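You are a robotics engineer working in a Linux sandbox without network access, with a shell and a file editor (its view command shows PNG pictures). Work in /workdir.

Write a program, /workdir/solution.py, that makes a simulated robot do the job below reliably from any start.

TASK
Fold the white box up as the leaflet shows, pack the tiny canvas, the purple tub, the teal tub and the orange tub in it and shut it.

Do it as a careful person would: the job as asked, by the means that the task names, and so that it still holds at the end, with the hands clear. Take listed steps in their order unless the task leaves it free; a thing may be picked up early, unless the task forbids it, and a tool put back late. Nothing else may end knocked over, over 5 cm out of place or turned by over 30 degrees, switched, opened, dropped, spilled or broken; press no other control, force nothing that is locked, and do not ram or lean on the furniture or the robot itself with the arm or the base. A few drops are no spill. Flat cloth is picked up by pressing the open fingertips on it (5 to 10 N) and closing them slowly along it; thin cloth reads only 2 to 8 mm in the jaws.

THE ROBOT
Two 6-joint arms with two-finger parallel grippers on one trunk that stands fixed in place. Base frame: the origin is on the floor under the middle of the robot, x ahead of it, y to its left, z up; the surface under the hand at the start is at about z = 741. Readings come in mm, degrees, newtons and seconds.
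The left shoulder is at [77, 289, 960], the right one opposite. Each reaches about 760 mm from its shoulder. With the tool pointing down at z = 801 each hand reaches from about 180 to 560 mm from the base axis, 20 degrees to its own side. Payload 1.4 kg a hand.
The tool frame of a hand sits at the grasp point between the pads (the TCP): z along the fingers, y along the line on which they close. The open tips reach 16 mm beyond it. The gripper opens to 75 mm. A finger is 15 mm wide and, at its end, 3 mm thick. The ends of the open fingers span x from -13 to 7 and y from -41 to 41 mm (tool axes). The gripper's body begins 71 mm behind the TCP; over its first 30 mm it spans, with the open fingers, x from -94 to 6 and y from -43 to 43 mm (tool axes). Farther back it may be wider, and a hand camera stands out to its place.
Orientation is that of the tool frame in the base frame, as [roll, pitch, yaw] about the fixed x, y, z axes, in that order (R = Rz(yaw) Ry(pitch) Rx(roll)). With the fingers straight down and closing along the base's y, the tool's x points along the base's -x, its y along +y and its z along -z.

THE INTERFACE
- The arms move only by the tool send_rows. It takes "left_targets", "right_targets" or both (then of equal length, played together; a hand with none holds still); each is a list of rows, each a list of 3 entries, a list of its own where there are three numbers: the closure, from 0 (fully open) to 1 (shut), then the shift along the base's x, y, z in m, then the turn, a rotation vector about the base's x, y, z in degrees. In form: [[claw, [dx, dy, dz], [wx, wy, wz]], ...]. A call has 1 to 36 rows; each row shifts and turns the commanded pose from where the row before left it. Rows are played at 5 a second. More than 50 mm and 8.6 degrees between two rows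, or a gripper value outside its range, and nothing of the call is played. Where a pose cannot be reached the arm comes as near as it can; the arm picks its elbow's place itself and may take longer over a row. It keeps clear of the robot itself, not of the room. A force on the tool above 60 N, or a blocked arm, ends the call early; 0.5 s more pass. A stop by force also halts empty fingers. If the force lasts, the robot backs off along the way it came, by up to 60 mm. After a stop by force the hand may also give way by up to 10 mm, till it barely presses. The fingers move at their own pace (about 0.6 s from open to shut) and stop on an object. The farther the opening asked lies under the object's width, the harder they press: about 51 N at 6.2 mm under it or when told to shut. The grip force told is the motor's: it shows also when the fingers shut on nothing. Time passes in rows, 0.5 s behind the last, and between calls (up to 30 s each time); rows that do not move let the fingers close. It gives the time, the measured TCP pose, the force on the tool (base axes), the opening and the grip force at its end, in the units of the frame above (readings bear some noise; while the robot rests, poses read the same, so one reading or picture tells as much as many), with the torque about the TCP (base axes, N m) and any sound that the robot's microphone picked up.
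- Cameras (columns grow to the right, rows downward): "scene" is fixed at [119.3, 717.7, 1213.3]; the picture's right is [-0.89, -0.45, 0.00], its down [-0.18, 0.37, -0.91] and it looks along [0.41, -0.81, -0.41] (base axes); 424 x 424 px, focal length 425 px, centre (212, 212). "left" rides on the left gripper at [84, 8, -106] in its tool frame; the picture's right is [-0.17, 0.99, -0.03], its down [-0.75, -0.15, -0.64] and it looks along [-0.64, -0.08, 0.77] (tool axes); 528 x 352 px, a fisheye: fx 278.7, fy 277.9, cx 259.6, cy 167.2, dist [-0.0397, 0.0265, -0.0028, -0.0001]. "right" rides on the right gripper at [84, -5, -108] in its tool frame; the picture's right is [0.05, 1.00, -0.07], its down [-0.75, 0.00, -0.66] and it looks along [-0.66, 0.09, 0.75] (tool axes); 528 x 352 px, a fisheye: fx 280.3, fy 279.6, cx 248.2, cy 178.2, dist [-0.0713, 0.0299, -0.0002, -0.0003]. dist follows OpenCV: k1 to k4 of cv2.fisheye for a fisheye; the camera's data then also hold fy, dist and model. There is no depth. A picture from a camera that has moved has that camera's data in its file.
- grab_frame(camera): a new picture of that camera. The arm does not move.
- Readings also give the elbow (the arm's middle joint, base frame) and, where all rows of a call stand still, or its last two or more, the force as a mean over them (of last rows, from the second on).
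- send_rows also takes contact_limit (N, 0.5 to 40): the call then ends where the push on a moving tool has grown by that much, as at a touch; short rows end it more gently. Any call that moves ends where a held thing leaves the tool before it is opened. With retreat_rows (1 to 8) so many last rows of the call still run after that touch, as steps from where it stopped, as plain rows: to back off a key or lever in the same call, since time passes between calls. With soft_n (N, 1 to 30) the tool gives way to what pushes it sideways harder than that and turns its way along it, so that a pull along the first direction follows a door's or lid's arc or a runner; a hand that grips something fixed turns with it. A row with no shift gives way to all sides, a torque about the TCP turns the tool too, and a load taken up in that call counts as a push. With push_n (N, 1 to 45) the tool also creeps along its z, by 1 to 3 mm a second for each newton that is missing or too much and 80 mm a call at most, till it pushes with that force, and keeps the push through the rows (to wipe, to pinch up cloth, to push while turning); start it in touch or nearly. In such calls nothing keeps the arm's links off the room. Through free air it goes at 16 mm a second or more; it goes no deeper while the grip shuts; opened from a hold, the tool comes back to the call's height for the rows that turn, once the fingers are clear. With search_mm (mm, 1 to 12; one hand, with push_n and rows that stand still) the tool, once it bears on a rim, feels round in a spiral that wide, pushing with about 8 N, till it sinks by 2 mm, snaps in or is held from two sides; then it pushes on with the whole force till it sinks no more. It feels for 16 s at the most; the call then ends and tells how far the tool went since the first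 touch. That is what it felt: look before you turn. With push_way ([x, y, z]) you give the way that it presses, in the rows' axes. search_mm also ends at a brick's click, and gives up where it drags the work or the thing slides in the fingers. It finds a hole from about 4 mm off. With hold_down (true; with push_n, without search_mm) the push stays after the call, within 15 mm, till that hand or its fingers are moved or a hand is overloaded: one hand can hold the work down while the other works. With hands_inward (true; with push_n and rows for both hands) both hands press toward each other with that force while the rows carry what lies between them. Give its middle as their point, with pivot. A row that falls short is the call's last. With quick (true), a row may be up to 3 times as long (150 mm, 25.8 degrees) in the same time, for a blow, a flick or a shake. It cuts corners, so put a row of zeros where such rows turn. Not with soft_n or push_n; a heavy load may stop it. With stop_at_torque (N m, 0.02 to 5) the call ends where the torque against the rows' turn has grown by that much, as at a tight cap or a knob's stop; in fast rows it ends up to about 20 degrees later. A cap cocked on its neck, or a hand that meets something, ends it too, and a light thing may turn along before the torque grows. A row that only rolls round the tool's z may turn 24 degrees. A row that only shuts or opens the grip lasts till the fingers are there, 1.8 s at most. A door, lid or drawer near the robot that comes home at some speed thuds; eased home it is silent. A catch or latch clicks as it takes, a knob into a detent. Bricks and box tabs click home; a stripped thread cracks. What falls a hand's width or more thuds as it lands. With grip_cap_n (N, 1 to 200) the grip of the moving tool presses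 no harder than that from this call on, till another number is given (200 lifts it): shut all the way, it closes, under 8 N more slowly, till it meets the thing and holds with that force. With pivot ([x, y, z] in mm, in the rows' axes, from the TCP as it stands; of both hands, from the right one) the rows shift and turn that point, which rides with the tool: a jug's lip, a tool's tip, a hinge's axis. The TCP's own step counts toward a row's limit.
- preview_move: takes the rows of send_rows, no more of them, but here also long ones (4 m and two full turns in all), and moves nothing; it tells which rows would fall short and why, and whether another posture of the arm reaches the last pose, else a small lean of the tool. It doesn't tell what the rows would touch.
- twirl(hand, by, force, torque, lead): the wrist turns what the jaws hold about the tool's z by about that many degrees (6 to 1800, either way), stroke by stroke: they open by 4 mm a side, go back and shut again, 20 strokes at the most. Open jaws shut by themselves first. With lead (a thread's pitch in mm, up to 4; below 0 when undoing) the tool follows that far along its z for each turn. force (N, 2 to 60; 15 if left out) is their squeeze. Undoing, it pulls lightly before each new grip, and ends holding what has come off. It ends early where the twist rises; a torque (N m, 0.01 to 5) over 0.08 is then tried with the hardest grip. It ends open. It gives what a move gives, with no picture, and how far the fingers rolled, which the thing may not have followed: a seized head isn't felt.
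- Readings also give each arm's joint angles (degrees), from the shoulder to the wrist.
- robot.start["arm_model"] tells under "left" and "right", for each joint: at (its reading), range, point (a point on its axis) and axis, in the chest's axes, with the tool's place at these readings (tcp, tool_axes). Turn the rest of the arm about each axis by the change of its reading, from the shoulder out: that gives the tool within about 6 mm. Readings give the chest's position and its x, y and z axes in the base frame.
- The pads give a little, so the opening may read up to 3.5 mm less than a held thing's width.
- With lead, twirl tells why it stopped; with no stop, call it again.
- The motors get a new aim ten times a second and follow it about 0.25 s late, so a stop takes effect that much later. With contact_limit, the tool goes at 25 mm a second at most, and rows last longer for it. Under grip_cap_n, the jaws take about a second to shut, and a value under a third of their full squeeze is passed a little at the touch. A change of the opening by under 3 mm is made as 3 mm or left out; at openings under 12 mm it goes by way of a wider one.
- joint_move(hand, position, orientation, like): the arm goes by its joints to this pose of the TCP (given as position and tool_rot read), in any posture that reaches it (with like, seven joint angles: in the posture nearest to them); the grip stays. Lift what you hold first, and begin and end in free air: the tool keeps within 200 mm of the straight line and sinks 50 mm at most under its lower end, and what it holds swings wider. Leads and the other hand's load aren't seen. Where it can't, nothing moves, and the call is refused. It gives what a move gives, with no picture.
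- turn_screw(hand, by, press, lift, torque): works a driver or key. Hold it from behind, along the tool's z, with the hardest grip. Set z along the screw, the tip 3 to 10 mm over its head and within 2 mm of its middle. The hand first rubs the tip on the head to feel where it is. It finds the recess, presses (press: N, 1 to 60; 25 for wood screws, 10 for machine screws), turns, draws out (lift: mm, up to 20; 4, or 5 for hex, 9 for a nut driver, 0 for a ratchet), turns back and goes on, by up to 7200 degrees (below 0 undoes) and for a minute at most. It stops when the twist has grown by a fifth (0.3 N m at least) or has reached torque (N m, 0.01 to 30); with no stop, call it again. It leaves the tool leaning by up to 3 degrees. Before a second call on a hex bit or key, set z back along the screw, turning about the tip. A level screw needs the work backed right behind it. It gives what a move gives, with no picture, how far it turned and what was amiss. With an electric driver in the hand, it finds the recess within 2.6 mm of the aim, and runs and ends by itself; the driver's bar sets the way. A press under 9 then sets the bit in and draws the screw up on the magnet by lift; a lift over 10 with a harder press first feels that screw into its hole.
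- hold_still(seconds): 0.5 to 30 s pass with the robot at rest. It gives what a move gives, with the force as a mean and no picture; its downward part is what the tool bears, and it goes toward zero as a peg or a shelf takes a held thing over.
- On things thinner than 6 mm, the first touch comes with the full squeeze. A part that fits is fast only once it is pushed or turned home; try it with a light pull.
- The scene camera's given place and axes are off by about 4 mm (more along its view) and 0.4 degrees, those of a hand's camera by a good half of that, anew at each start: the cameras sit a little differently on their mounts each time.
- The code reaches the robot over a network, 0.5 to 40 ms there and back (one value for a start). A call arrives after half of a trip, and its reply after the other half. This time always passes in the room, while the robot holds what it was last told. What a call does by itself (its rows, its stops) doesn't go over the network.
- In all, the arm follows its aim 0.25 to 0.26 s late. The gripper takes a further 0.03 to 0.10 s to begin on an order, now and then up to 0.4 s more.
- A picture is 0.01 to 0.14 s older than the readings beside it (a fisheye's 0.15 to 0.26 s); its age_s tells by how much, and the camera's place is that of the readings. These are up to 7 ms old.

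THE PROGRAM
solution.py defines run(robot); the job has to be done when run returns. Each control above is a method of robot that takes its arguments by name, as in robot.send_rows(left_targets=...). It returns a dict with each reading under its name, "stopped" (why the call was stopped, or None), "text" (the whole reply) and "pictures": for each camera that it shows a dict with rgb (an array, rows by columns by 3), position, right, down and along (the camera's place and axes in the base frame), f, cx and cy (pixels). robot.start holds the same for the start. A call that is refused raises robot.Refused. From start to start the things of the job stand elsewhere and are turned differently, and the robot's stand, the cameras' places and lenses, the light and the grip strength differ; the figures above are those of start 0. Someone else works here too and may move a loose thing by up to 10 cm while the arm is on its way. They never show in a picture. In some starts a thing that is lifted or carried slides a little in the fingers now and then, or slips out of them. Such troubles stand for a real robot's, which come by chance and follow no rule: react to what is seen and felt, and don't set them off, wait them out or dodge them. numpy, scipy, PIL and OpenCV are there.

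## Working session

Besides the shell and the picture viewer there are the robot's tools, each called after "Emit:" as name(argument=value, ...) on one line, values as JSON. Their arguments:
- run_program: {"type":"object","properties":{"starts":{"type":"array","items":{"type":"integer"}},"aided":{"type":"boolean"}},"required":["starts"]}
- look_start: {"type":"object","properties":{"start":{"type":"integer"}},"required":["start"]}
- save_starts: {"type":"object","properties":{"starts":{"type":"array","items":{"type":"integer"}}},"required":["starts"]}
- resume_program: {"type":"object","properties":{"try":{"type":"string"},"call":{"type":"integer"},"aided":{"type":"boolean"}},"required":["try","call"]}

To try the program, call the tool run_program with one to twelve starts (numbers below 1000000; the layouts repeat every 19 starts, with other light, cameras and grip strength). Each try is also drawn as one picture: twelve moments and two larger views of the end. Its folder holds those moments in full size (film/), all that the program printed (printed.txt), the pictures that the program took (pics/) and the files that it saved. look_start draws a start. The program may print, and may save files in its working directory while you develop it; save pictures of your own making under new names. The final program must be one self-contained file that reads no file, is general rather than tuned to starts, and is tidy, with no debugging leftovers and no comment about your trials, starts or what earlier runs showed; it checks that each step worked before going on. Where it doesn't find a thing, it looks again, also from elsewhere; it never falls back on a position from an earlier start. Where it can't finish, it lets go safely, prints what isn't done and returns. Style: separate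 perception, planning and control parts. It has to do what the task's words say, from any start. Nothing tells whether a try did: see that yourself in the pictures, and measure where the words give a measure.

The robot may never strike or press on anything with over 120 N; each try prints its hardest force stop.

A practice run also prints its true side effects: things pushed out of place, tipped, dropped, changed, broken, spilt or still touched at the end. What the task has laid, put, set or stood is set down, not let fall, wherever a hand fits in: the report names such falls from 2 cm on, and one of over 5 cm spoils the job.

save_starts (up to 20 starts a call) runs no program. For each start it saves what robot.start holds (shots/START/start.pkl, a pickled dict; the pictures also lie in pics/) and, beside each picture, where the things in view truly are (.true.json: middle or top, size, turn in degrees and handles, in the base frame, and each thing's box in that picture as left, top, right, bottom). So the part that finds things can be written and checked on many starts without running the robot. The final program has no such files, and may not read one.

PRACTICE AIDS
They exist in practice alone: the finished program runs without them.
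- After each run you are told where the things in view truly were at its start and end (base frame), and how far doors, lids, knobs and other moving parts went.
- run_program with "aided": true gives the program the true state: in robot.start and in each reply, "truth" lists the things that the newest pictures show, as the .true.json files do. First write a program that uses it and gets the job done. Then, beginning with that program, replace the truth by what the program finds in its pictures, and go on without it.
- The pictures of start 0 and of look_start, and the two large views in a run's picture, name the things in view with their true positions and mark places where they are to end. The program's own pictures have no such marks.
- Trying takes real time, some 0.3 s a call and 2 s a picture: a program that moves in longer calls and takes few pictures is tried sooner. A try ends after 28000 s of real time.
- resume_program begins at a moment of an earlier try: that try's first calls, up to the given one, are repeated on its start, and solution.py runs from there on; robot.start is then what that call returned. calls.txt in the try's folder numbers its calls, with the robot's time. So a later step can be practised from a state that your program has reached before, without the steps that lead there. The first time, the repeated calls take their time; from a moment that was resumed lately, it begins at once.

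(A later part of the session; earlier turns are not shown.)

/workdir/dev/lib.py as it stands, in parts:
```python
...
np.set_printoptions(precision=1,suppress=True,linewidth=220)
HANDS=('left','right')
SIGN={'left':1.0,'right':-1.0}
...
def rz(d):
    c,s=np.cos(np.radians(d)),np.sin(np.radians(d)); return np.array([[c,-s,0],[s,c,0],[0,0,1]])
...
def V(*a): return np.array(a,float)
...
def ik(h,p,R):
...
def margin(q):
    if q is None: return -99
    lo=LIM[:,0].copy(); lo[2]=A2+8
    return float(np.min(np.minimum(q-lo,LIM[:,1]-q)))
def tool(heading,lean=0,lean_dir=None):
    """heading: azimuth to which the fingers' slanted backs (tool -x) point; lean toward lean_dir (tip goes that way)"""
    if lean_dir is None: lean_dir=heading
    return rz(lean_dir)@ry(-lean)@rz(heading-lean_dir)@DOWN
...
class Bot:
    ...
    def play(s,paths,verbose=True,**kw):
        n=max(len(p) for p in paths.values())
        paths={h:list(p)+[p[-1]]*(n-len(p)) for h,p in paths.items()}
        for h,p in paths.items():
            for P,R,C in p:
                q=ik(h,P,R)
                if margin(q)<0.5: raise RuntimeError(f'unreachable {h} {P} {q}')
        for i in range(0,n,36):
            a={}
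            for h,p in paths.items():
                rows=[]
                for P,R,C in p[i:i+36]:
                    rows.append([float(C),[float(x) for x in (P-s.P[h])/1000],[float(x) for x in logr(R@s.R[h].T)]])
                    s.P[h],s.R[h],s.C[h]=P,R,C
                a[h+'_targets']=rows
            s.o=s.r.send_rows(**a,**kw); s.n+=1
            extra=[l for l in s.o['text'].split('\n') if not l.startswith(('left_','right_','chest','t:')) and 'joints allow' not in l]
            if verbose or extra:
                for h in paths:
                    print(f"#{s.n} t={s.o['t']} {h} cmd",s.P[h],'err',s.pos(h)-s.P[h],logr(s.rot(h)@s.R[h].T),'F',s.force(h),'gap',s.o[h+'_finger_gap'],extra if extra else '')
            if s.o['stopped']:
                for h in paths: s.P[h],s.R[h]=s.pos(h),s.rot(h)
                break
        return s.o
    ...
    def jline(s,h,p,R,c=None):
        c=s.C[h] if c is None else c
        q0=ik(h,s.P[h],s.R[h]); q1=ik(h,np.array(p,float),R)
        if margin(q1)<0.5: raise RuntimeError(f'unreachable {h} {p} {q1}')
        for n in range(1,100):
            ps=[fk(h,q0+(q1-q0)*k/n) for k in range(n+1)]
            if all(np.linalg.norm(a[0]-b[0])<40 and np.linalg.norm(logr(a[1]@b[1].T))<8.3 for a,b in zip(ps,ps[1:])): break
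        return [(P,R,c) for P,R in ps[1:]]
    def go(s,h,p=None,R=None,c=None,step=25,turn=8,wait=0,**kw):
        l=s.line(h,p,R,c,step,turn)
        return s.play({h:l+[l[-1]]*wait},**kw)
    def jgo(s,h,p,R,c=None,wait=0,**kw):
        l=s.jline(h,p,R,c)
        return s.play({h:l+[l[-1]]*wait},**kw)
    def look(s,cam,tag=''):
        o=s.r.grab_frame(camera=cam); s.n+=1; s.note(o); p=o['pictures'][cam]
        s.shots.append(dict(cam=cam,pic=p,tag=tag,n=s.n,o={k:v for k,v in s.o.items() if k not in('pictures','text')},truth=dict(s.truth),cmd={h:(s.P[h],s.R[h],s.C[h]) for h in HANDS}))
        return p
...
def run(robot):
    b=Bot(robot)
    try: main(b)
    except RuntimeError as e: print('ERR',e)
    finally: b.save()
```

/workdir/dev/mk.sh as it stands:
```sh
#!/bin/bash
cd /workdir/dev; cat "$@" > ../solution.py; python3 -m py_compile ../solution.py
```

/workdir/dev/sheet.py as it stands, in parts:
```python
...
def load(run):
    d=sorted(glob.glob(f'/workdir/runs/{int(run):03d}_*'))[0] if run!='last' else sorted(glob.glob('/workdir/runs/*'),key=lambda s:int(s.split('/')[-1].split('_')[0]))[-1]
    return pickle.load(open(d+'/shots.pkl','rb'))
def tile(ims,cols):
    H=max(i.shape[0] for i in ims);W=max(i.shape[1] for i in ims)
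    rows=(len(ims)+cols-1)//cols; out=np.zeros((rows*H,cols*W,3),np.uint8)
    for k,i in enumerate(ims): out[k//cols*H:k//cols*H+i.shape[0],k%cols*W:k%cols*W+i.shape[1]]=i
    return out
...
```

View /workdir/v/s1.png

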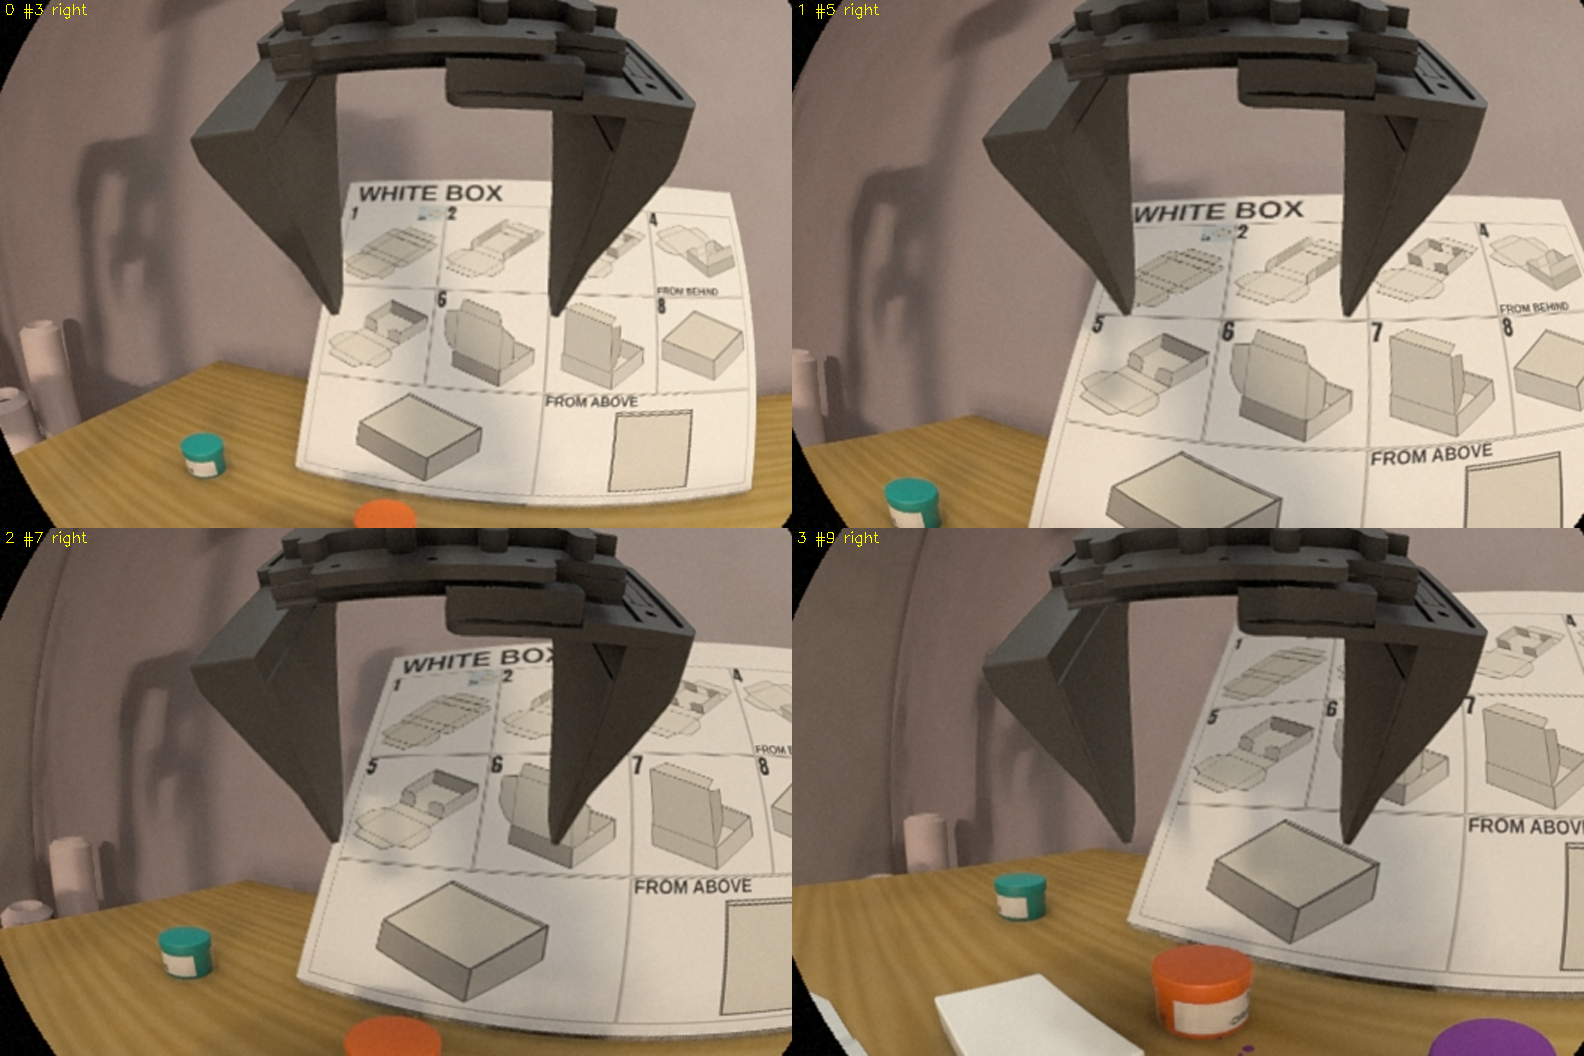

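View /workdir/v/s.png

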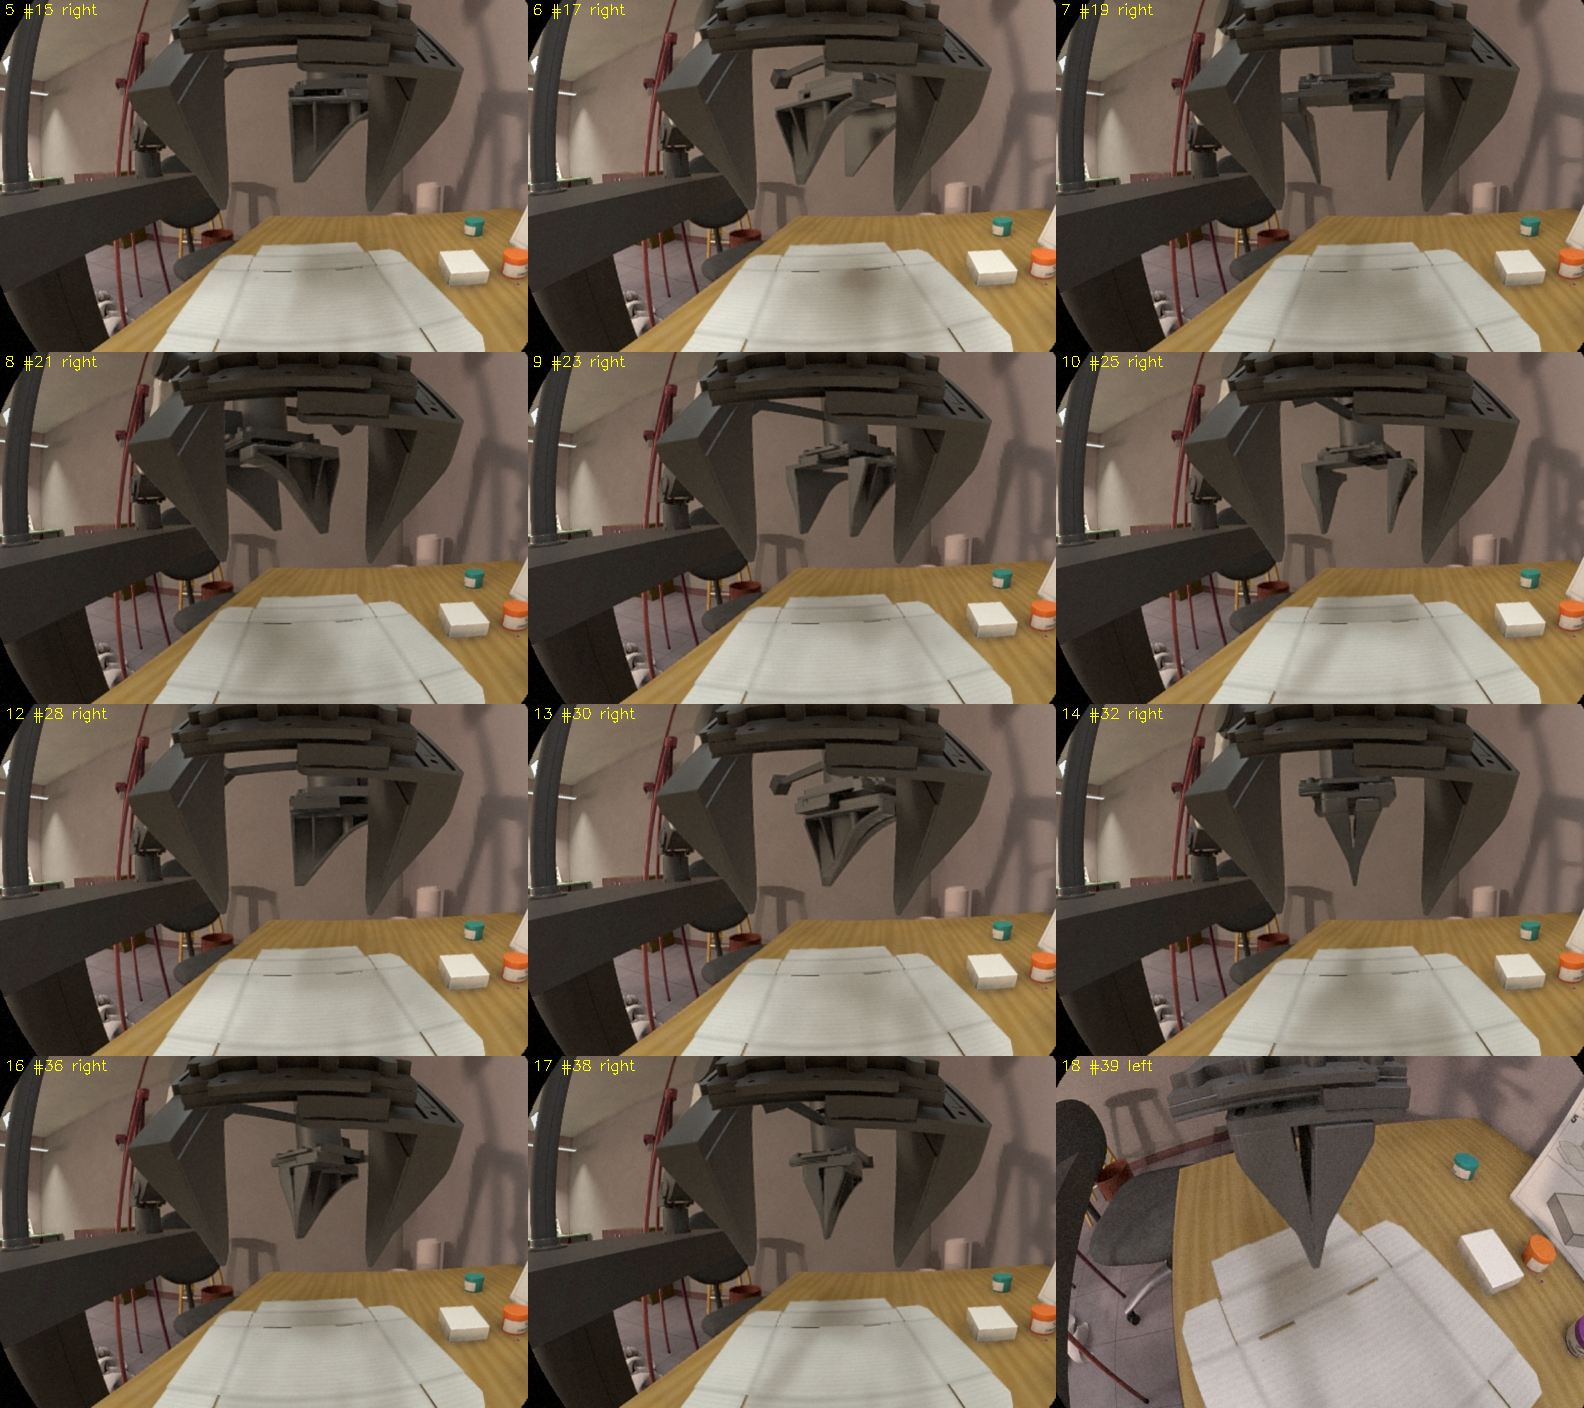

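```bash
cd /workdir/dev; cat > cam.py <<'EOF'
class Cam:
    def __init__(s,pic):
        s.rgb=pic['rgb']; s.p=np.array(pic['position'],float)
        u,_,vt=np.linalg.svd(np.c_[pic['right'],pic['down'],pic['along']]); s.R=u@vt
        s.f=V(pic['f'],pic.get('fy',pic['f'])); s.c=V(pic['cx'],pic['cy']); s.k=pic.get('dist')
    def lens(s,X):
        if s.k is None: return X[...,:2]/np.maximum(X[...,2:],1e-6)*s.f+s.c
        r=np.maximum(np.hypot(X[...,0],X[...,1]),1e-9); t=np.arctan2(r,X[...,2]); t2=t*t; k=s.k
        return X[...,:2]*(t*(1+t2*(k[0]+t2*(k[1]+t2*(k[2]+t2*k[3]))))/r)[...,None]*s.f+s.c
    def project(s,P): return s.lens((np.asarray(P,float)-s.p)@s.R)
    def rays(s,uv):
        x=(np.asarray(uv,float)-s.c)/s.f
        if s.k is None: d=np.concatenate([x,np.ones(x.shape[:-1]+(1,))],-1); d/=np.linalg.norm(d,axis=-1,keepdims=True)
        else:
            td=np.maximum(np.linalg.norm(x,axis=-1),1e-9); t=td.copy(); k=s.k
            for _ in range(8):
                t2=t*t; t=t-(t*(1+t2*(k[0]+t2*(k[1]+t2*(k[2]+t2*k[3]))))-td)/(1+t2*(3*k[0]+t2*(5*k[1]+t2*(7*k[2]+9*t2*k[3]))))
            d=np.concatenate([x*(np.sin(t)/td)[...,None],np.cos(t)[...,None]],-1)
        return d@s.R.T
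    def on_plane(s,uv,z):
        d=s.rays(uv); return s.p+d*((z-s.p[2])/d[...,2])[...,None]
EOF
cat > e2.py <<'EOF'
def main(b):
    B=V(*b.truth['white box']['centre'])
    rng=np.random.default_rng(1)
    b.play({h:b.jline(h,V(250,380*SIGN[h],960),tool(0)) for h in HANDS})
    b.look('scene')
    for h in HANDS:
        k=0
        while k<22:
            p=B+V(rng.uniform(-120,140),rng.uniform(-250,170),rng.choice([50,80,130,200,260]))
            az=np.degrees(np.arctan2(p[1]-300*SIGN[h],p[0]-60))
            R=tool(az+rng.uniform(-110,110),rng.uniform(0,30),rng.uniform(0,360))
            if margin(ik(h,p,R))<3: continue
            c=p+R@V(84,0,-106); d=R@V(-0.35,0,0.93); hit=c+d*(B[2]-c[2])/d[2]
            if abs(hit[0]-B[0])>90 or abs(hit[1]-B[1]+50)>190: continue
            l=b.jline(h,p,R)
            if min(x[0][2] for x in l)<B[2]+48 or (p[0]>B[0]+80 and p[2]<B[2]+70): continue
            b.play({h:l+[l[-1]]*3}); b.look(h); k+=1
        b.go(h,b.P[h]+V(0,0,0))
        b.jgo(h,V(300,200*SIGN[h],960),tool(0))
        b.jgo(h,V(250,380*SIGN[h],960),tool(0))
EOF
./mk.sh lib.py e2.py
```

```text
(no output)
```

Emit:
run_program(starts=[0,3,11], aided=true)

```text
start 0: the program ran to its end; ended at 156 s after 96 calls; force stops 0; side effects: none; picture: runs/004_start0/film.png
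truly, at the start (base frame, mm): white box middle [419.0, 14.0, 742.0], turned -178.0 degrees; tiny canvas middle [610.0, 36.0, 750.0], turned 74.0 degrees; white box inside top [419.0, 13.0, 743.0], turned -178.0 degrees; purple tub middle [638.0, -117.0, 756.0], turned -65.0 degrees; teal tub middle [730.0, 181.0, 756.0], turned -159.0 degrees; orange tub middle [679.0, -1.0, 756.0], turned 34.0 degrees; white box right back ear middle [310.0, -94.0, 742.0], turned to 0.0 degrees (shut 90.0, open 0.0); white box right lid wing middle [322.0, -200.0, 742.0], turned to 0.0 degrees (shut 90.0, open 0.0); white box back wall middle [422.0, -92.0, 742.0], turned to -0.0 degrees (shut 90.0, open 0.0); white box right side middle [307.0, 11.0, 742.0], turned to -0.0 degrees (shut 90.0, open 0.0); white box right front ear middle [304.0, 117.0, 742.0], turned to -0.0 degrees (shut 90.0, open 0.0); white box lid middle [424.0, -194.0, 742.0], turned to 0.0 degrees (shut 90.0, open 0.0); white box front wall middle [416.0, 120.0, 742.0], turned to -0.0 degrees (shut 90.0, open 0.0); white box wall top middle [415.0, 148.0, 742.0], turned to -0.0 degrees (shut 90.0, open 0.0); white box inner wall middle [414.0, 176.0, 742.0], turned to -0.0 degrees (shut 90.0, open 0.0); white box left back ear middle [533.0, -88.0, 742.0], turned to 0.0 degrees (shut 90.0, open 0.0)
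truly, at the end (base frame, mm): white box middle [419.0, 14.0, 742.0], turned -178.0 degrees; tiny canvas middle [610.0, 36.0, 750.0], turned 74.0 degrees; white box inside top [419.0, 13.0, 743.0], turned -178.0 degrees; teal tub middle [730.0, 181.0, 756.0], turned -159.0 degrees; orange tub middle [679.0, -1.0, 756.0], turned 34.0 degrees; white box right lid wing middle [322.0, -200.0, 742.0], turned to 0.0 degrees (shut 90.0, open 0.0); white box lid flap middle [427.0, -291.0, 742.0], turned to 0.0 degrees (shut 90.0, open 0.0); white box lid middle [424.0, -194.0, 742.0], turned to 0.0 degrees (shut 90.0, open 0.0); white box inner wall middle [414.0, 176.0, 742.0], turned to -0.0 degrees (shut 90.0, open 0.0); white box right front ear middle [304.0, 117.0, 742.0], turned to -0.0 degrees (shut 90.0, open 0.0); white box wall top middle [415.0, 148.0, 742.0], turned to -0.0 degrees (shut 90.0, open 0.0); white box right back ear middle [310.0, -94.0, 742.0], turned to 0.0 degrees (shut 90.0, open 0.0); white box front wall middle [416.0, 120.0, 742.0], turned to -0.0 degrees (shut 90.0, open 0.0); white box left lid wing middle [527.0, -194.0, 742.0], turned to 0.0 degrees (shut 90.0, open 0.0); white box back wall middle [422.0, -92.0, 742.0], turned to -0.0 degrees (shut 90.0, open 0.0); white box right side middle [307.0, 11.0, 742.0], turned to -0.0 degrees (shut 90.0, open 0.0)
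truly, parts that move: white box right back ear turns from 90 (shut) to 0 (open) degrees: 0 at the start, 0 to 0 on the way, 0 at the end; white box right lid wing turns from 90 (shut) to 0 (open) degrees: 0 at the start, 0 to 0 on the way, 0 at the end; white box back wall turns from 90 (shut) to 0 (open) degrees: -0 at the start, -0 to -0 on the way, -0 at the end; white box right side turns from 90 (shut) to 0 (open) degrees: -0 at the start, -0 to -0 on the way, -0 at the end; white box right front ear turns from 90 (shut) to 0 (open) degrees: -0 at the start, -0 to -0 on the way, -0 at the end; white box lid turns from 90 (shut) to 0 (open) degrees: 0 at the start, 0 to 0 on the way, 0 at the end; white box front wall turns from 90 (shut) to 0 (open) degrees: -0 at the start, -0 to -0 on the way, -0 at the end; white box wall top turns from 90 (shut) to 0 (open) degrees: -0 at the start, -0 to -0 on the way, -0 at the end
 cmd [ 429.6 -220.2  792. ] err [-1.4  0.2  1.9] [ 0.3 -0.4  0.1] F [-2.7 -0.3  0.1] gap 74.9 
#56 t=95.0 right cmd [ 399.7 -165.4  822. ] err [ 0.1 -0.1  0. ] [-0.2  0.  -0. ] F [ 2.4  0.5 -0.5] gap 74.9 
#58 t=97.4 right cmd [ 319.3 -178.  1002. ] err [-0.9 -1.9 -2.8] [0.  0.1 0.3] F [1.3 0.6 0.8] gap 74.9 
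#60 t=100.6 right cmd [466.  100.6 792. ] err [ 0.3 -2.6  1.1] [-0.1 -0.   0.4] F [-2.4 -2.7 -0.1] gap 74.9 
#62 t=103.3 right cmd [ 389.3 -156.   822. ] err [-1.2 -1.2 -0.5] [-0.   0.  -0.2] F [ 1.3  0.4 -0.5] gap 74.9 
#64 t=106.3 right cmd [312.9 116.3 792. ] err [ 1.2 -1.   4.7] [0.1 0.4 0.3] F [-0.9 -2.2  0.7] gap 74.9 
#66 t=109.1 right cmd [ 412.2 -116.8  872. ] err [ 5.2 -0.9  0.4] [-0.3 -0.   0. ] F [ 1.   0.3 -0.1] gap 74.9 
#68 t=112.9 right cmd [ 433.9 -130.   792. ] err [1.8 0.1 0. ] [0.4 0.1 0.3] F [-1.7 -1.   0.3] gap 74.9 
#70 t=115.5 right cmd [ 413.  -216.1 1002. ] err [ 1.2  0.3 -2.3] [-0.2 -0.2  0.3] F [ 0.  -0.2 -0.3] gap 74.9 
#72 t=121.1 right cmd [ 395.1 -181.3  822. ] err [2.3 1.  1.5] [-0.1  0.  -0.2] F [-0.1 -0.2  0.8] gap 74.9 
#74 t=123.7 right cmd [ 445.9 -145.9  792. ] err [0.7 0.8 2.2] [0.3 0.3 0.2] F [-1.9 -1.1  0.3] gap 74.9 
#76 t=126.0 right cmd [ 364.9 -140.5  872. ] err [ 1.3 -2.8 -0.1] [-0.4  0.1 -0.3] F [1.1 0.6 0.1] gap 74.9 
#78 t=128.0 right cmd [ 414.5 -209.7  872. ] err [ 0.9 -1.2  2.1] [-0.  -0.1  0.4] F [-1.6 -0.5 -0.2] gap 74.9 
#80 t=130.8 right cmd [ 456.8 -130.1  822. ] err [ 0.7 -1.8  1.3] [ 0.  -0.3  0.2] F [-2.5 -0.1  0.2] gap 74.9 
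#82 t=133.4 right cmd [360.   64.5 872. ] err [ 1.4  1.6 -0.5] [0.3 0.3 0.2] F [-1.3 -1.5  0.1] gap 74.9 
#84 t=137.4 right cmd [359.7 -66.6 792. ] err [ 0.2 -0.7 -0.3] [-0.1  0.   0.3] F [ 1.   0.6 -0.4] gap 74.9 
#86 t=143.8 right cmd [353.  -31.1 792. ] err [ 1.1 -0.3  0.3] [-0.1  0.   0. ] F [-0.5 -0.5 -0. ] gap 74.9 
#88 t=146.0 right cmd [ 444.5 -102.3  872. ] err [-1.4  0.2 -0.7] [-0.1  0.3  0. ] F [ 0.8  0.9 -0. ] gap 74.9 
#90 t=148.2 right cmd [377.7 -42.3 822. ] err [-0.3 -1.3 -0.4] [-0.4  0.3  0.1] F [ 0.8  1.2 -0.6] gap 74.9 
#92 t=150.1 right cmd [ 424.2 -157.9  822. ] err [ 0.6 -2.6 -0.9] [ 0.4 -0.1 -0.1] F [-0.3 -0.2  0.1] gap 74.9 
#94 t=150.9 right cmd [ 424.2 -157.9  822. ] err [ 0.6 -2.6 -0.9] [ 0.4 -0.1 -0.1] F [ 0.3  0.1 -0.1] gap 74.9 
#95 t=154.1 right cmd [ 300. -200.  960.] err [ 0.9 -0.3 -0.3] [-0.3 -0.1  0.3] F [1.4 1.3 0.9] gap 74.9 
#96 t=155.8 right cmd [ 250. -380.  960.] err [ 1.5 -0.9 -0.6] [-0.2 -0.1 -0. ] F [ 1.8 -0.4  0.9] gap 74.9

start 3: the program ran to its end; ended at 145 s after 96 calls; force stops 0; side effects: none; picture: runs/004_start3/film.png
truly, at the start (base frame, mm): white box middle [322.0, -57.0, 735.0], turned -162.0 degrees; tiny canvas middle [544.0, -168.0, 742.0], turned 15.0 degrees; white box inside top [322.0, -58.0, 736.0], turned -162.0 degrees; purple tub middle [587.0, 81.0, 750.0], turned -107.0 degrees; teal tub middle [559.0, 154.0, 750.0], turned 160.0 degrees; orange tub middle [515.0, -113.0, 750.0], turned 165.0 degrees; white box right back ear middle [247.0, -191.0, 735.0], turned to 0.0 degrees (shut 90.0, open 0.0); white box back wall middle [354.0, -157.0, 735.0], turned to -0.0 degrees (shut 90.0, open 0.0); white box right side middle [215.0, -91.0, 735.0], turned to -0.0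 degrees (shut 90.0, open 0.0); white box right lid wing middle [288.0, -289.0, 735.0], turned to 0.0 degrees (shut 90.0, open 0.0); white box lid middle [385.0, -254.0, 735.0], turned to 0.0 degrees (shut 90.0, open 0.0); white box left back ear middle [460.0, -123.0, 735.0], turned to 0.0 degrees (shut 90.0, open 0.0); white box left side middle [429.0, -22.0, 735.0], turned to -0.0 degrees (shut 90.0, open 0.0); white box right front ear middle [183.0, 11.0, 735.0], turned to -0.0 degrees (shut 90.0, open 0.0); white box front wall middle [290.0, 44.0, 735.0], turned to -0.0 degrees (shut 90.0, open 0.0); white box left lid wing middle [484.0, -227.0, 735.0], turned to 0.0 degrees (shut 90.0, open 0.0)
truly, at the end (base frame, mm): white box middle [322.0, -57.0, 735.0], turned -162.0 degrees; tiny canvas middle [544.0, -168.0, 742.0], turned 15.0 degrees; white box inside top [322.0, -58.0, 736.0], turned -162.0 degrees; purple tub middle [587.0, 81.0, 750.0], turned -107.0 degrees; teal tub middle [559.0, 154.0, 750.0], turned 160.0 degrees; orange tub middle [515.0, -113.0, 750.0], turned 165.0 degrees; white box lid flap middle [415.0, -348.0, 735.0], turned to 0.0 degrees (shut 90.0, open 0.0); white box right lid wing middle [288.0, -289.0, 735.0], turned to 0.0 degrees (shut 90.0, open 0.0); white box lid middle [385.0, -254.0, 735.0], turned to 0.0 degrees (shut 90.0, open 0.0); square post middle [278.0, -828.0, 744.0], turned 90.0 degrees; primed canvas middle [510.0, -792.0, 778.0], turned -31.0 degrees; wooden rest middle [510.0, -792.0, 758.0], turned -37.0 degrees; white box left lid wing middle [484.0, -227.0, 735.0], turned to 0.0 degrees (shut 90.0, open 0.0); white box right back ear middle [247.0, -191.0, 735.0], turned to 0.0 degrees (shut 90.0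, open 0.0); square post middle [337.0, -880.0, 744.0], turned 77.0 degrees; white box back wall middle [354.0, -157.0, 735.0], turned to -0.0 degrees (shut 90.0, open 0.0)
truly, parts that move: white box right back ear turns from 90 (shut) to 0 (open) degrees: 0 at the start, 0 to 0 on the way, 0 at the end; white box back wall turns from 90 (shut) to 0 (open) degrees: -0 at the start, -0 to -0 on the way, -0 at the end; white box right side turns from 90 (shut) to 0 (open) degrees: -0 at the start, -0 to -0 on the way, -0 at the end; white box right lid wing turns from 90 (shut) to 0 (open) degrees: 0 at the start, 0 to 0 on the way, 0 at the end; white box lid turns from 90 (shut) to 0 (open) degrees: 0 at the start, 0 to 0 on the way, 0 at the end; white box left back ear turns from 90 (shut) to 0 (open) degrees: 0 at the start, 0 to 0 on the way, 0 at the end; white box left side turns from 90 (shut) to 0 (open) degrees: -0 at the start, -0 to -0 on the way, -0 at the end; white box right front ear turns from 90 (shut) to 0 (open) degrees: -0 at the start, -0 to -0 on the way, -0 at the end
 74.9 
#64 t=101.3 right cmd [ 302.7 -236.4  815. ] err [-1.1  0.  -1.6] [-0.2  0.1 -0.1] F [ 1.4  0.4 -0.5] gap 74.9 
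#66 t=103.6 right cmd [ 222.3 -249.   995. ] err [ 0.   0.8 -2.8] [ 0.2 -0.   0.4] F [-0.3 -0.5 -0.4] gap 74.9 
#68 t=106.8 right cmd [369.   29.6 785. ] err [-3.8  4.3  2. ] [-0.2  0.2  0.3] F [-1.3 -1.4  0.2] gap 74.9 
#70 t=110.1 right cmd [271.   67.7 935. ] err [ 0.3 -0.2 -0.5] [-0.3 -0.1  0.3] F [ 0.1  0.2 -0.6] gap 74.9 
#72 t=114.4 right cmd [ 292.3 -227.   815. ] err [-2.   0.6  0.1] [-0.3  0.4 -0.2] F [ 0.9  0.5 -0.3] gap 74.9 
#74 t=116.6 right cmd [215.9  45.3 785. ] err [ 57.1 -68.8   9.3] [-0.7  9.8 -8.4] F [ 0.1 -0.8  1.1] gap 74.9 ["right hand out of reach, approached as far as the arm can: row 8 (row 8: the arm would meet the robot's body; short by 15.0 mm and 2.0 degrees)"]
#76 t=119.3 right cmd [ 315.2 -187.8  865. ] err [ 53.1 -66.8   9. ] [ 4.4 10.5 -5.9] F [ 0.4 -0.1 -0.4] gap 74.9 
#78 t=121.8 right cmd [236.7  31.5 785. ] err [ 50.7 -69.9  10.5] [ 1.4  9.9 -8.2] F [-1.5 -1.   0.1] gap 74.9 
#80 t=126.4 right cmd [235.9 -24.3 935. ] err [ 54.5 -68.5   9.2] [  6.2 -10.7  -4.7] F [ 0.1 -0.  -0.9] gap 74.9 
#82 t=128.9 right cmd [ 336.9 -201.   785. ] err [ 57.1 -68.   10.7] [10.2 -7.2 -3.1] F [-0.3 -0.2  0.8] gap 74.9 
#84 t=131.1 right cmd [324.5 -18.1 815. ] err [ 57.7 -69.6   9.5] [12.7 -0.7 -3.7] F [0.6 0.8 0.1] gap 74.9 
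#86 t=134.2 right cmd [257.2 -57.  995. ] err [ 55.  -68.4   7.8] [ 1.9 11.  -6.7] F [0.9 0.8 0.6] gap 74.9 
#88 t=137.0 right cmd [ 298.1 -252.3  815. ] err [ 55.  -67.9   9. ] [-6.3  8.8 -7.3] F [-0.8 -0.4  0. ] gap 74.9 
#90 t=138.5 right cmd [281.4 -43.2 995. ] err [  96.2 -147.6  -74.3] [-10.1  13.1  -6.4] F [-0.5  0.3 -0.3] gap 74.9 ['right hand out of reach, approached as far as the arm can: row 5 (row 5: joint 4 at its end (1 is at the shoulder); short by 13.0 mm and 0.0 degrees)']
#92 t=140.9 right cmd [ 420.6 -116.1  815. ] err [  79.1 -138.7  -47.4] [ 7.1 14.5  0.7] F [-3.1 -0.1  0.9] gap 74.9 ['right hand out of reach, approached as far as the arm can: row 9 (row 9: joint 4 at its end (1 is at the shoulder); short by 28.0 mm and 8.0 degrees)']
#94 t=141.6 right cmd [ 420.6 -116.1  815. ] err [  79.1 -138.7  -47.3] [ 7.1 14.5  0.7] F [-2.5 -0.5  1.5] gap 74.9 
#95 t=143.3 right cmd [ 300. -200.  960.] err [  82.2 -137.4  -52.3] [15.5  3.6 -0.1] F [ 2.7 -0.4  1.2] gap 74.9 
#96 t=145.1 right cmd [ 250. -380.  960.] err [  79.5 -134.5  -49.9] [15.6  3.5 -0.5] F [-2.6  2.  -1. ] gap 74.9

start 11: the program ran to its end; ended at 157 s after 96 calls; force stops 0; side effects: none; picture: runs/004_start11/film.png
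truly, at the start (base frame, mm): white box middle [379.0, 136.0, 748.0], turned -178.0 degrees; tiny canvas middle [520.0, -329.0, 756.0], turned -7.0 degrees; white box inside top [380.0, 135.0, 749.0], turned -178.0 degrees; purple tub middle [561.0, 151.0, 763.0], turned 79.0 degrees; teal tub middle [564.0, -135.0, 763.0], turned 59.0 degrees; orange tub middle [572.0, 44.0, 763.0], turned -57.0 degrees; white box right side middle [267.0, 133.0, 748.0], turned to -0.0 degrees (shut 90.0, open 0.0); white box right back ear middle [271.0, 28.0, 748.0], turned to 0.0 degrees (shut 90.0, open 0.0); white box back wall middle [382.0, 30.0, 748.0], turned to -0.0 degrees (shut 90.0, open 0.0); white box right front ear middle [265.0, 239.0, 748.0], turned to -0.0 degrees (shut 90.0, open 0.0); white box front wall middle [376.0, 242.0, 748.0], turned to -0.0 degrees (shut 90.0, open 0.0); white box right lid wing middle [283.0, -78.0, 748.0], turned to 0.0 degrees (shut 90.0, open 0.0); white box lid flap middle [388.0, -170.0, 748.0], turned to 0.0 degrees (shut 90.0, open 0.0); white box wall top middle [376.0, 270.0, 748.0], turned to -0.0 degrees (shut 90.0, open 0.0); white box lid middle [385.0, -72.0, 748.0], turned to 0.0 degrees (shut 90.0, open 0.0); white box left side middle [492.0, 139.0, 748.0], turned to -0.0 degrees (shut 90.0, open 0.0)
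truly, at the end (base frame, mm): white box middle [379.0, 136.0, 748.0], turned -178.0 degrees; tiny canvas middle [520.0, -329.0, 756.0], turned -7.0 degrees; white box inside top [380.0, 135.0, 749.0], turned -178.0 degrees; purple tub middle [561.0, 151.0, 763.0], turned 79.0 degrees; teal tub middle [564.0, -135.0, 763.0], turned 59.0 degrees; orange tub middle [572.0, 44.0, 763.0], turned -57.0 degrees; white box right front ear middle [265.0, 239.0, 748.0], turned to -0.0 degrees (shut 90.0, open 0.0); white box inner wall middle [375.0, 298.0, 748.0], turned to -0.0 degrees (shut 90.0, open 0.0); white box wall top middle [376.0, 270.0, 748.0], turned to -0.0 degrees (shut 90.0, open 0.0); white box front wall middle [376.0, 242.0, 748.0], turned to -0.0 degrees (shut 90.0, open 0.0); white box right side middle [267.0, 133.0, 748.0], turned to -0.0 degrees (shut 90.0, open 0.0); white box lid flap middle [388.0, -170.0, 748.0], turned to 0.0 degrees (shut 90.0, open 0.0); white box left front ear middle [488.0, 246.0, 748.0], turned to -0.0 degrees (shut 90.0, open 0.0); white box right lid wing middle [283.0, -78.0, 748.0], turned to 0.0 degrees (shut 90.0, open 0.0); white box lid middle [385.0, -72.0, 748.0], turned to 0.0 degrees (shut 90.0, open 0.0); white box left side middle [492.0, 139.0, 748.0], turned to -0.0 degrees (shut 90.0, open 0.0)
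truly, parts that move: white box right side turns from 90 (shut) to 0 (open) degrees: -0 at the start, -0 to -0 on the way, -0 at the end; white box right back ear turns from 90 (shut) to 0 (open) degrees: 0 at the start, 0 to 0 on the way, 0 at the end; white box back wall turns from 90 (shut) to 0 (open) degrees: -0 at the start, -0 to -0 on the way, -0 at the end; white box right front ear turns from 90 (shut) to 0 (open) degrees: -0 at the start, -0 to -0 on the way, -0 at the end; white box front wall turns from 90 (shut) to 0 (open) degrees: -0 at the start, -0 to -0 on the way, -0 at the end; white box right lid wing turns from 90 (shut) to 0 (open) degrees: 0 at the start, 0 to 0 on the way, 0 at the end; white box lid flap turns from 90 (shut) to 0 (open) degrees: 0 at the start, 0 to 0 on the way, 0 at the end; white box wall top turns from 90 (shut) to 0 (open) degrees: -0 at the start, -0 to -0 on the way, -0 at the end
0.3] gap 75.0 
#54 t=97.6 right cmd [366.6 174.5 798. ] err [-0.7  0.2  0.5] [0.  0.  0.4] F [-2.  -3.6  0.1] gap 75.0 
#56 t=100.8 right cmd [320.5 -99.3 948. ] err [-0.  -0.9 -2. ] [-0.1 -0.1 -0.2] F [0.6 0.6 0.4] gap 75.0 
#58 t=103.8 right cmd [389.6 -98.2 798. ] err [1.  0.6 0.8] [ 0.3 -0.3  0.2] F [-0.7 -0.1  0.2] gap 75.0 
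#60 t=107.2 right cmd [359.7 -43.4 828. ] err [ 0.2 -0.6  0. ] [-0.1  0.1 -0.2] F [ 2.5  1.9 -0.4] gap 75.0 
#62 t=109.2 right cmd [349.3 -34.  828. ] err [-0.2 -0.  -0.4] [0.2 0.2 0.3] F [ 1.2  0.8 -0.4] gap 75.0 
#64 t=111.0 right cmd [372.2   5.2 878. ] err [-1.1  0.9  1.4] [ 0.3 -0.1  0.3] F [-1.5 -1.6 -0.1] gap 75.0 
#66 t=114.8 right cmd [393.9  -8.  798. ] err [ 0.8 -0.3 -0.5] [ 0.1 -0.   0.1] F [0.  0.1 0.2] gap 75.0 
#68 t=117.2 right cmd [ 373.   -94.1 1008. ] err [-1.3  5.   0.5] [-0.4 -0.   0.1] F [1.  0.4 0.3] gap 75.0 
#70 t=122.9 right cmd [355.1 -59.3 828. ] err [-0.4  1.  -0.3] [-0.   0.  -0.1] F [-0.3 -0.9  0.1] gap 75.0 
#72 t=125.5 right cmd [405.9 -23.9 798. ] err [-0.9  0.5  1.4] [0.2 0.1 0.1] F [-1.9 -2.5  0.3] gap 75.0 
#74 t=127.9 right cmd [324.9 -18.5 878. ] err [ 1.4 -0.1 -0.8] [-0.   0.2 -0.1] F [ 0.8  1.  -0.1] gap 75.0 
#76 t=129.9 right cmd [374.5 -87.7 878. ] err [ 1.5 -0.7  1.4] [ 0.  -0.5  0.2] F [-1.4 -1.4  0.1] gap 75.0 
#78 t=132.7 right cmd [416.8  -8.1 828. ] err [-0.7  0.3  0. ] [-0.2 -0.2  0.2] F [-1.7 -0.7  0.1] gap 75.0 
#80 t=136.4 right cmd [313.   90.9 798. ] err [ 0.8 -0.2  0.4] [ 0.3  0.2 -0.1] F [-1.9 -2.5  0.4] gap 75.0 
#82 t=138.7 right cmd [404.5  19.7 878. ] err [ 0.8 -0.3 -5.3] [0.1 0.4 0.2] F [ 0.2  0.  -0.4] gap 75.0 
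#84 t=140.8 right cmd [337.7  79.7 828. ] err [ 0.6 -1.4 -3.1] [-0.1  0.   0.3] F [ 1.   2.2 -0.6] gap 75.0 
#86 t=142.8 right cmd [384.2 -35.9 828. ] err [-0.1  1.   1.7] [ 0.3 -0.1 -0.3] F [-1.5 -2.4  0.1] gap 75.0 
#88 t=147.2 right cmd [346.4  89.8 828. ] err [-1.2  0.2 -1.3] [-0.1 -0.   0.2] F [-0.1 -0.5 -0.1] gap 75.0 
#90 t=149.8 right cmd [399.8  62.3 798. ] err [ 0.6 -1.9 -1.7] [-0.3  0.1  0.1] F [ 0.4  0.4 -0.4] gap 75.0 
#92 t=153.1 right cmd [312.3 -56.5 948. ] err [-0.2  0.6 -2.7] [-0.3 -0.1 -0.4] F [ 0.1  0.  -0.5] gap 75.0 
#94 t=153.8 right cmd [312.3 -56.5 948. ] err [-0.2  0.6 -2.7] [-0.3 -0.1 -0.4] F [-0.4  0.2 -0.1] gap 75.0 
#95 t=155.2 right cmd [ 300. -200.  960.] err [-1.5  0.4 -2. ] [-0.1  0.1  0.3] F [ 2.3  1.5 -0.1] gap 75.0 
#96 t=156.9 right cmd [ 250. -380.  960.] err [ 0.9 -2.  -0.4] [-0.5  0.  -0.2] F [ 2.  -0.9  2.1] gap 75.0
```

```bash
cd /workdir/dev; python3 - <<'EOF'
import re
s=open('lib.py').read()
s=s.replace("HANDS=('left','right')","import builtins\n_LOG=[]\ndef print(*a):\n    if _LOG: builtins.print(*a,file=_LOG[0],flush=True)\n    else: builtins.print(*a)\nHANDS=('left','right')")
s=s.replace("    b=Bot(robot)\n","    _LOG.append(open('log.txt','w'))\n    b=Bot(robot)\n")
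s=s.replace("            if s.o['stopped']:","            if 'out of reach' in s.o['text']: raise RuntimeError('short')\n            if s.o['stopped']:")
open('lib.py','w').write(s)
s=open('sheet.py').read()
s=s.replace("""    d=sorted(glob.glob(f'/workdir/runs/{int(run):03d}_*'))[0] if run!='last' else sorted(glob.glob('/workdir/runs/*'),key=lambda s:int(s.split('/')[-1].split('_')[0]))[-1]
    return pickle.load(open(d+'/shots.pkl','rb'))""","""    return pickle.load(open(rundir(run)+'/shots.pkl','rb'))
def rundir(run):
    run=str(run); r,_,st=run.partition(':')
    if r=='last': r=max(int(s.split('/')[-1].split('_')[0]) for s in glob.glob('/workdir/runs/*'))
    return sorted(glob.glob(f'/workdir/runs/{int(r):03d}_start{st or "*"}'))[0]""")
open('sheet.py','w').write(s)
EOF
cat > off.py <<'EOF'
for _f in ('lib.py','cam.py'): exec(open('/workdir/dev/'+_f).read())
from sheet import load,tile
EOF
python3 - <<'EOF'
from off import *
S=load('4:11'); ims=[]
for k,s in enumerate(S):
    if s['cam']=='scene' or s['pic']['position'][2]<1000: continue
    t=s['truth']['white box']; c=Cam(s['pic']); R=rz(t['yaw'])
    u,v=np.meshgrid(np.arange(-230,370),np.arange(-170,170))
    P=np.stack([v,u,np.ones_like(u)],-1)@R.T+t['centre']; m=c.project(P).astype(np.float32)
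    im=cv2.remap(c.rgb[:,:,::-1],m[...,0],m[...,1],cv2.INTER_CUBIC)
    cv2.rectangle(im,(230-80,170-86),(230+80,170+86),(0,0,255),1); cv2.putText(im,f'{k} {s["cam"]}',(4,14),0,0.5,(0,255,255),1)
    ims.append(im)
cv2.imwrite('../v/s.png',tile(ims[:12],3))
EOF
```

```text
(no output)
```

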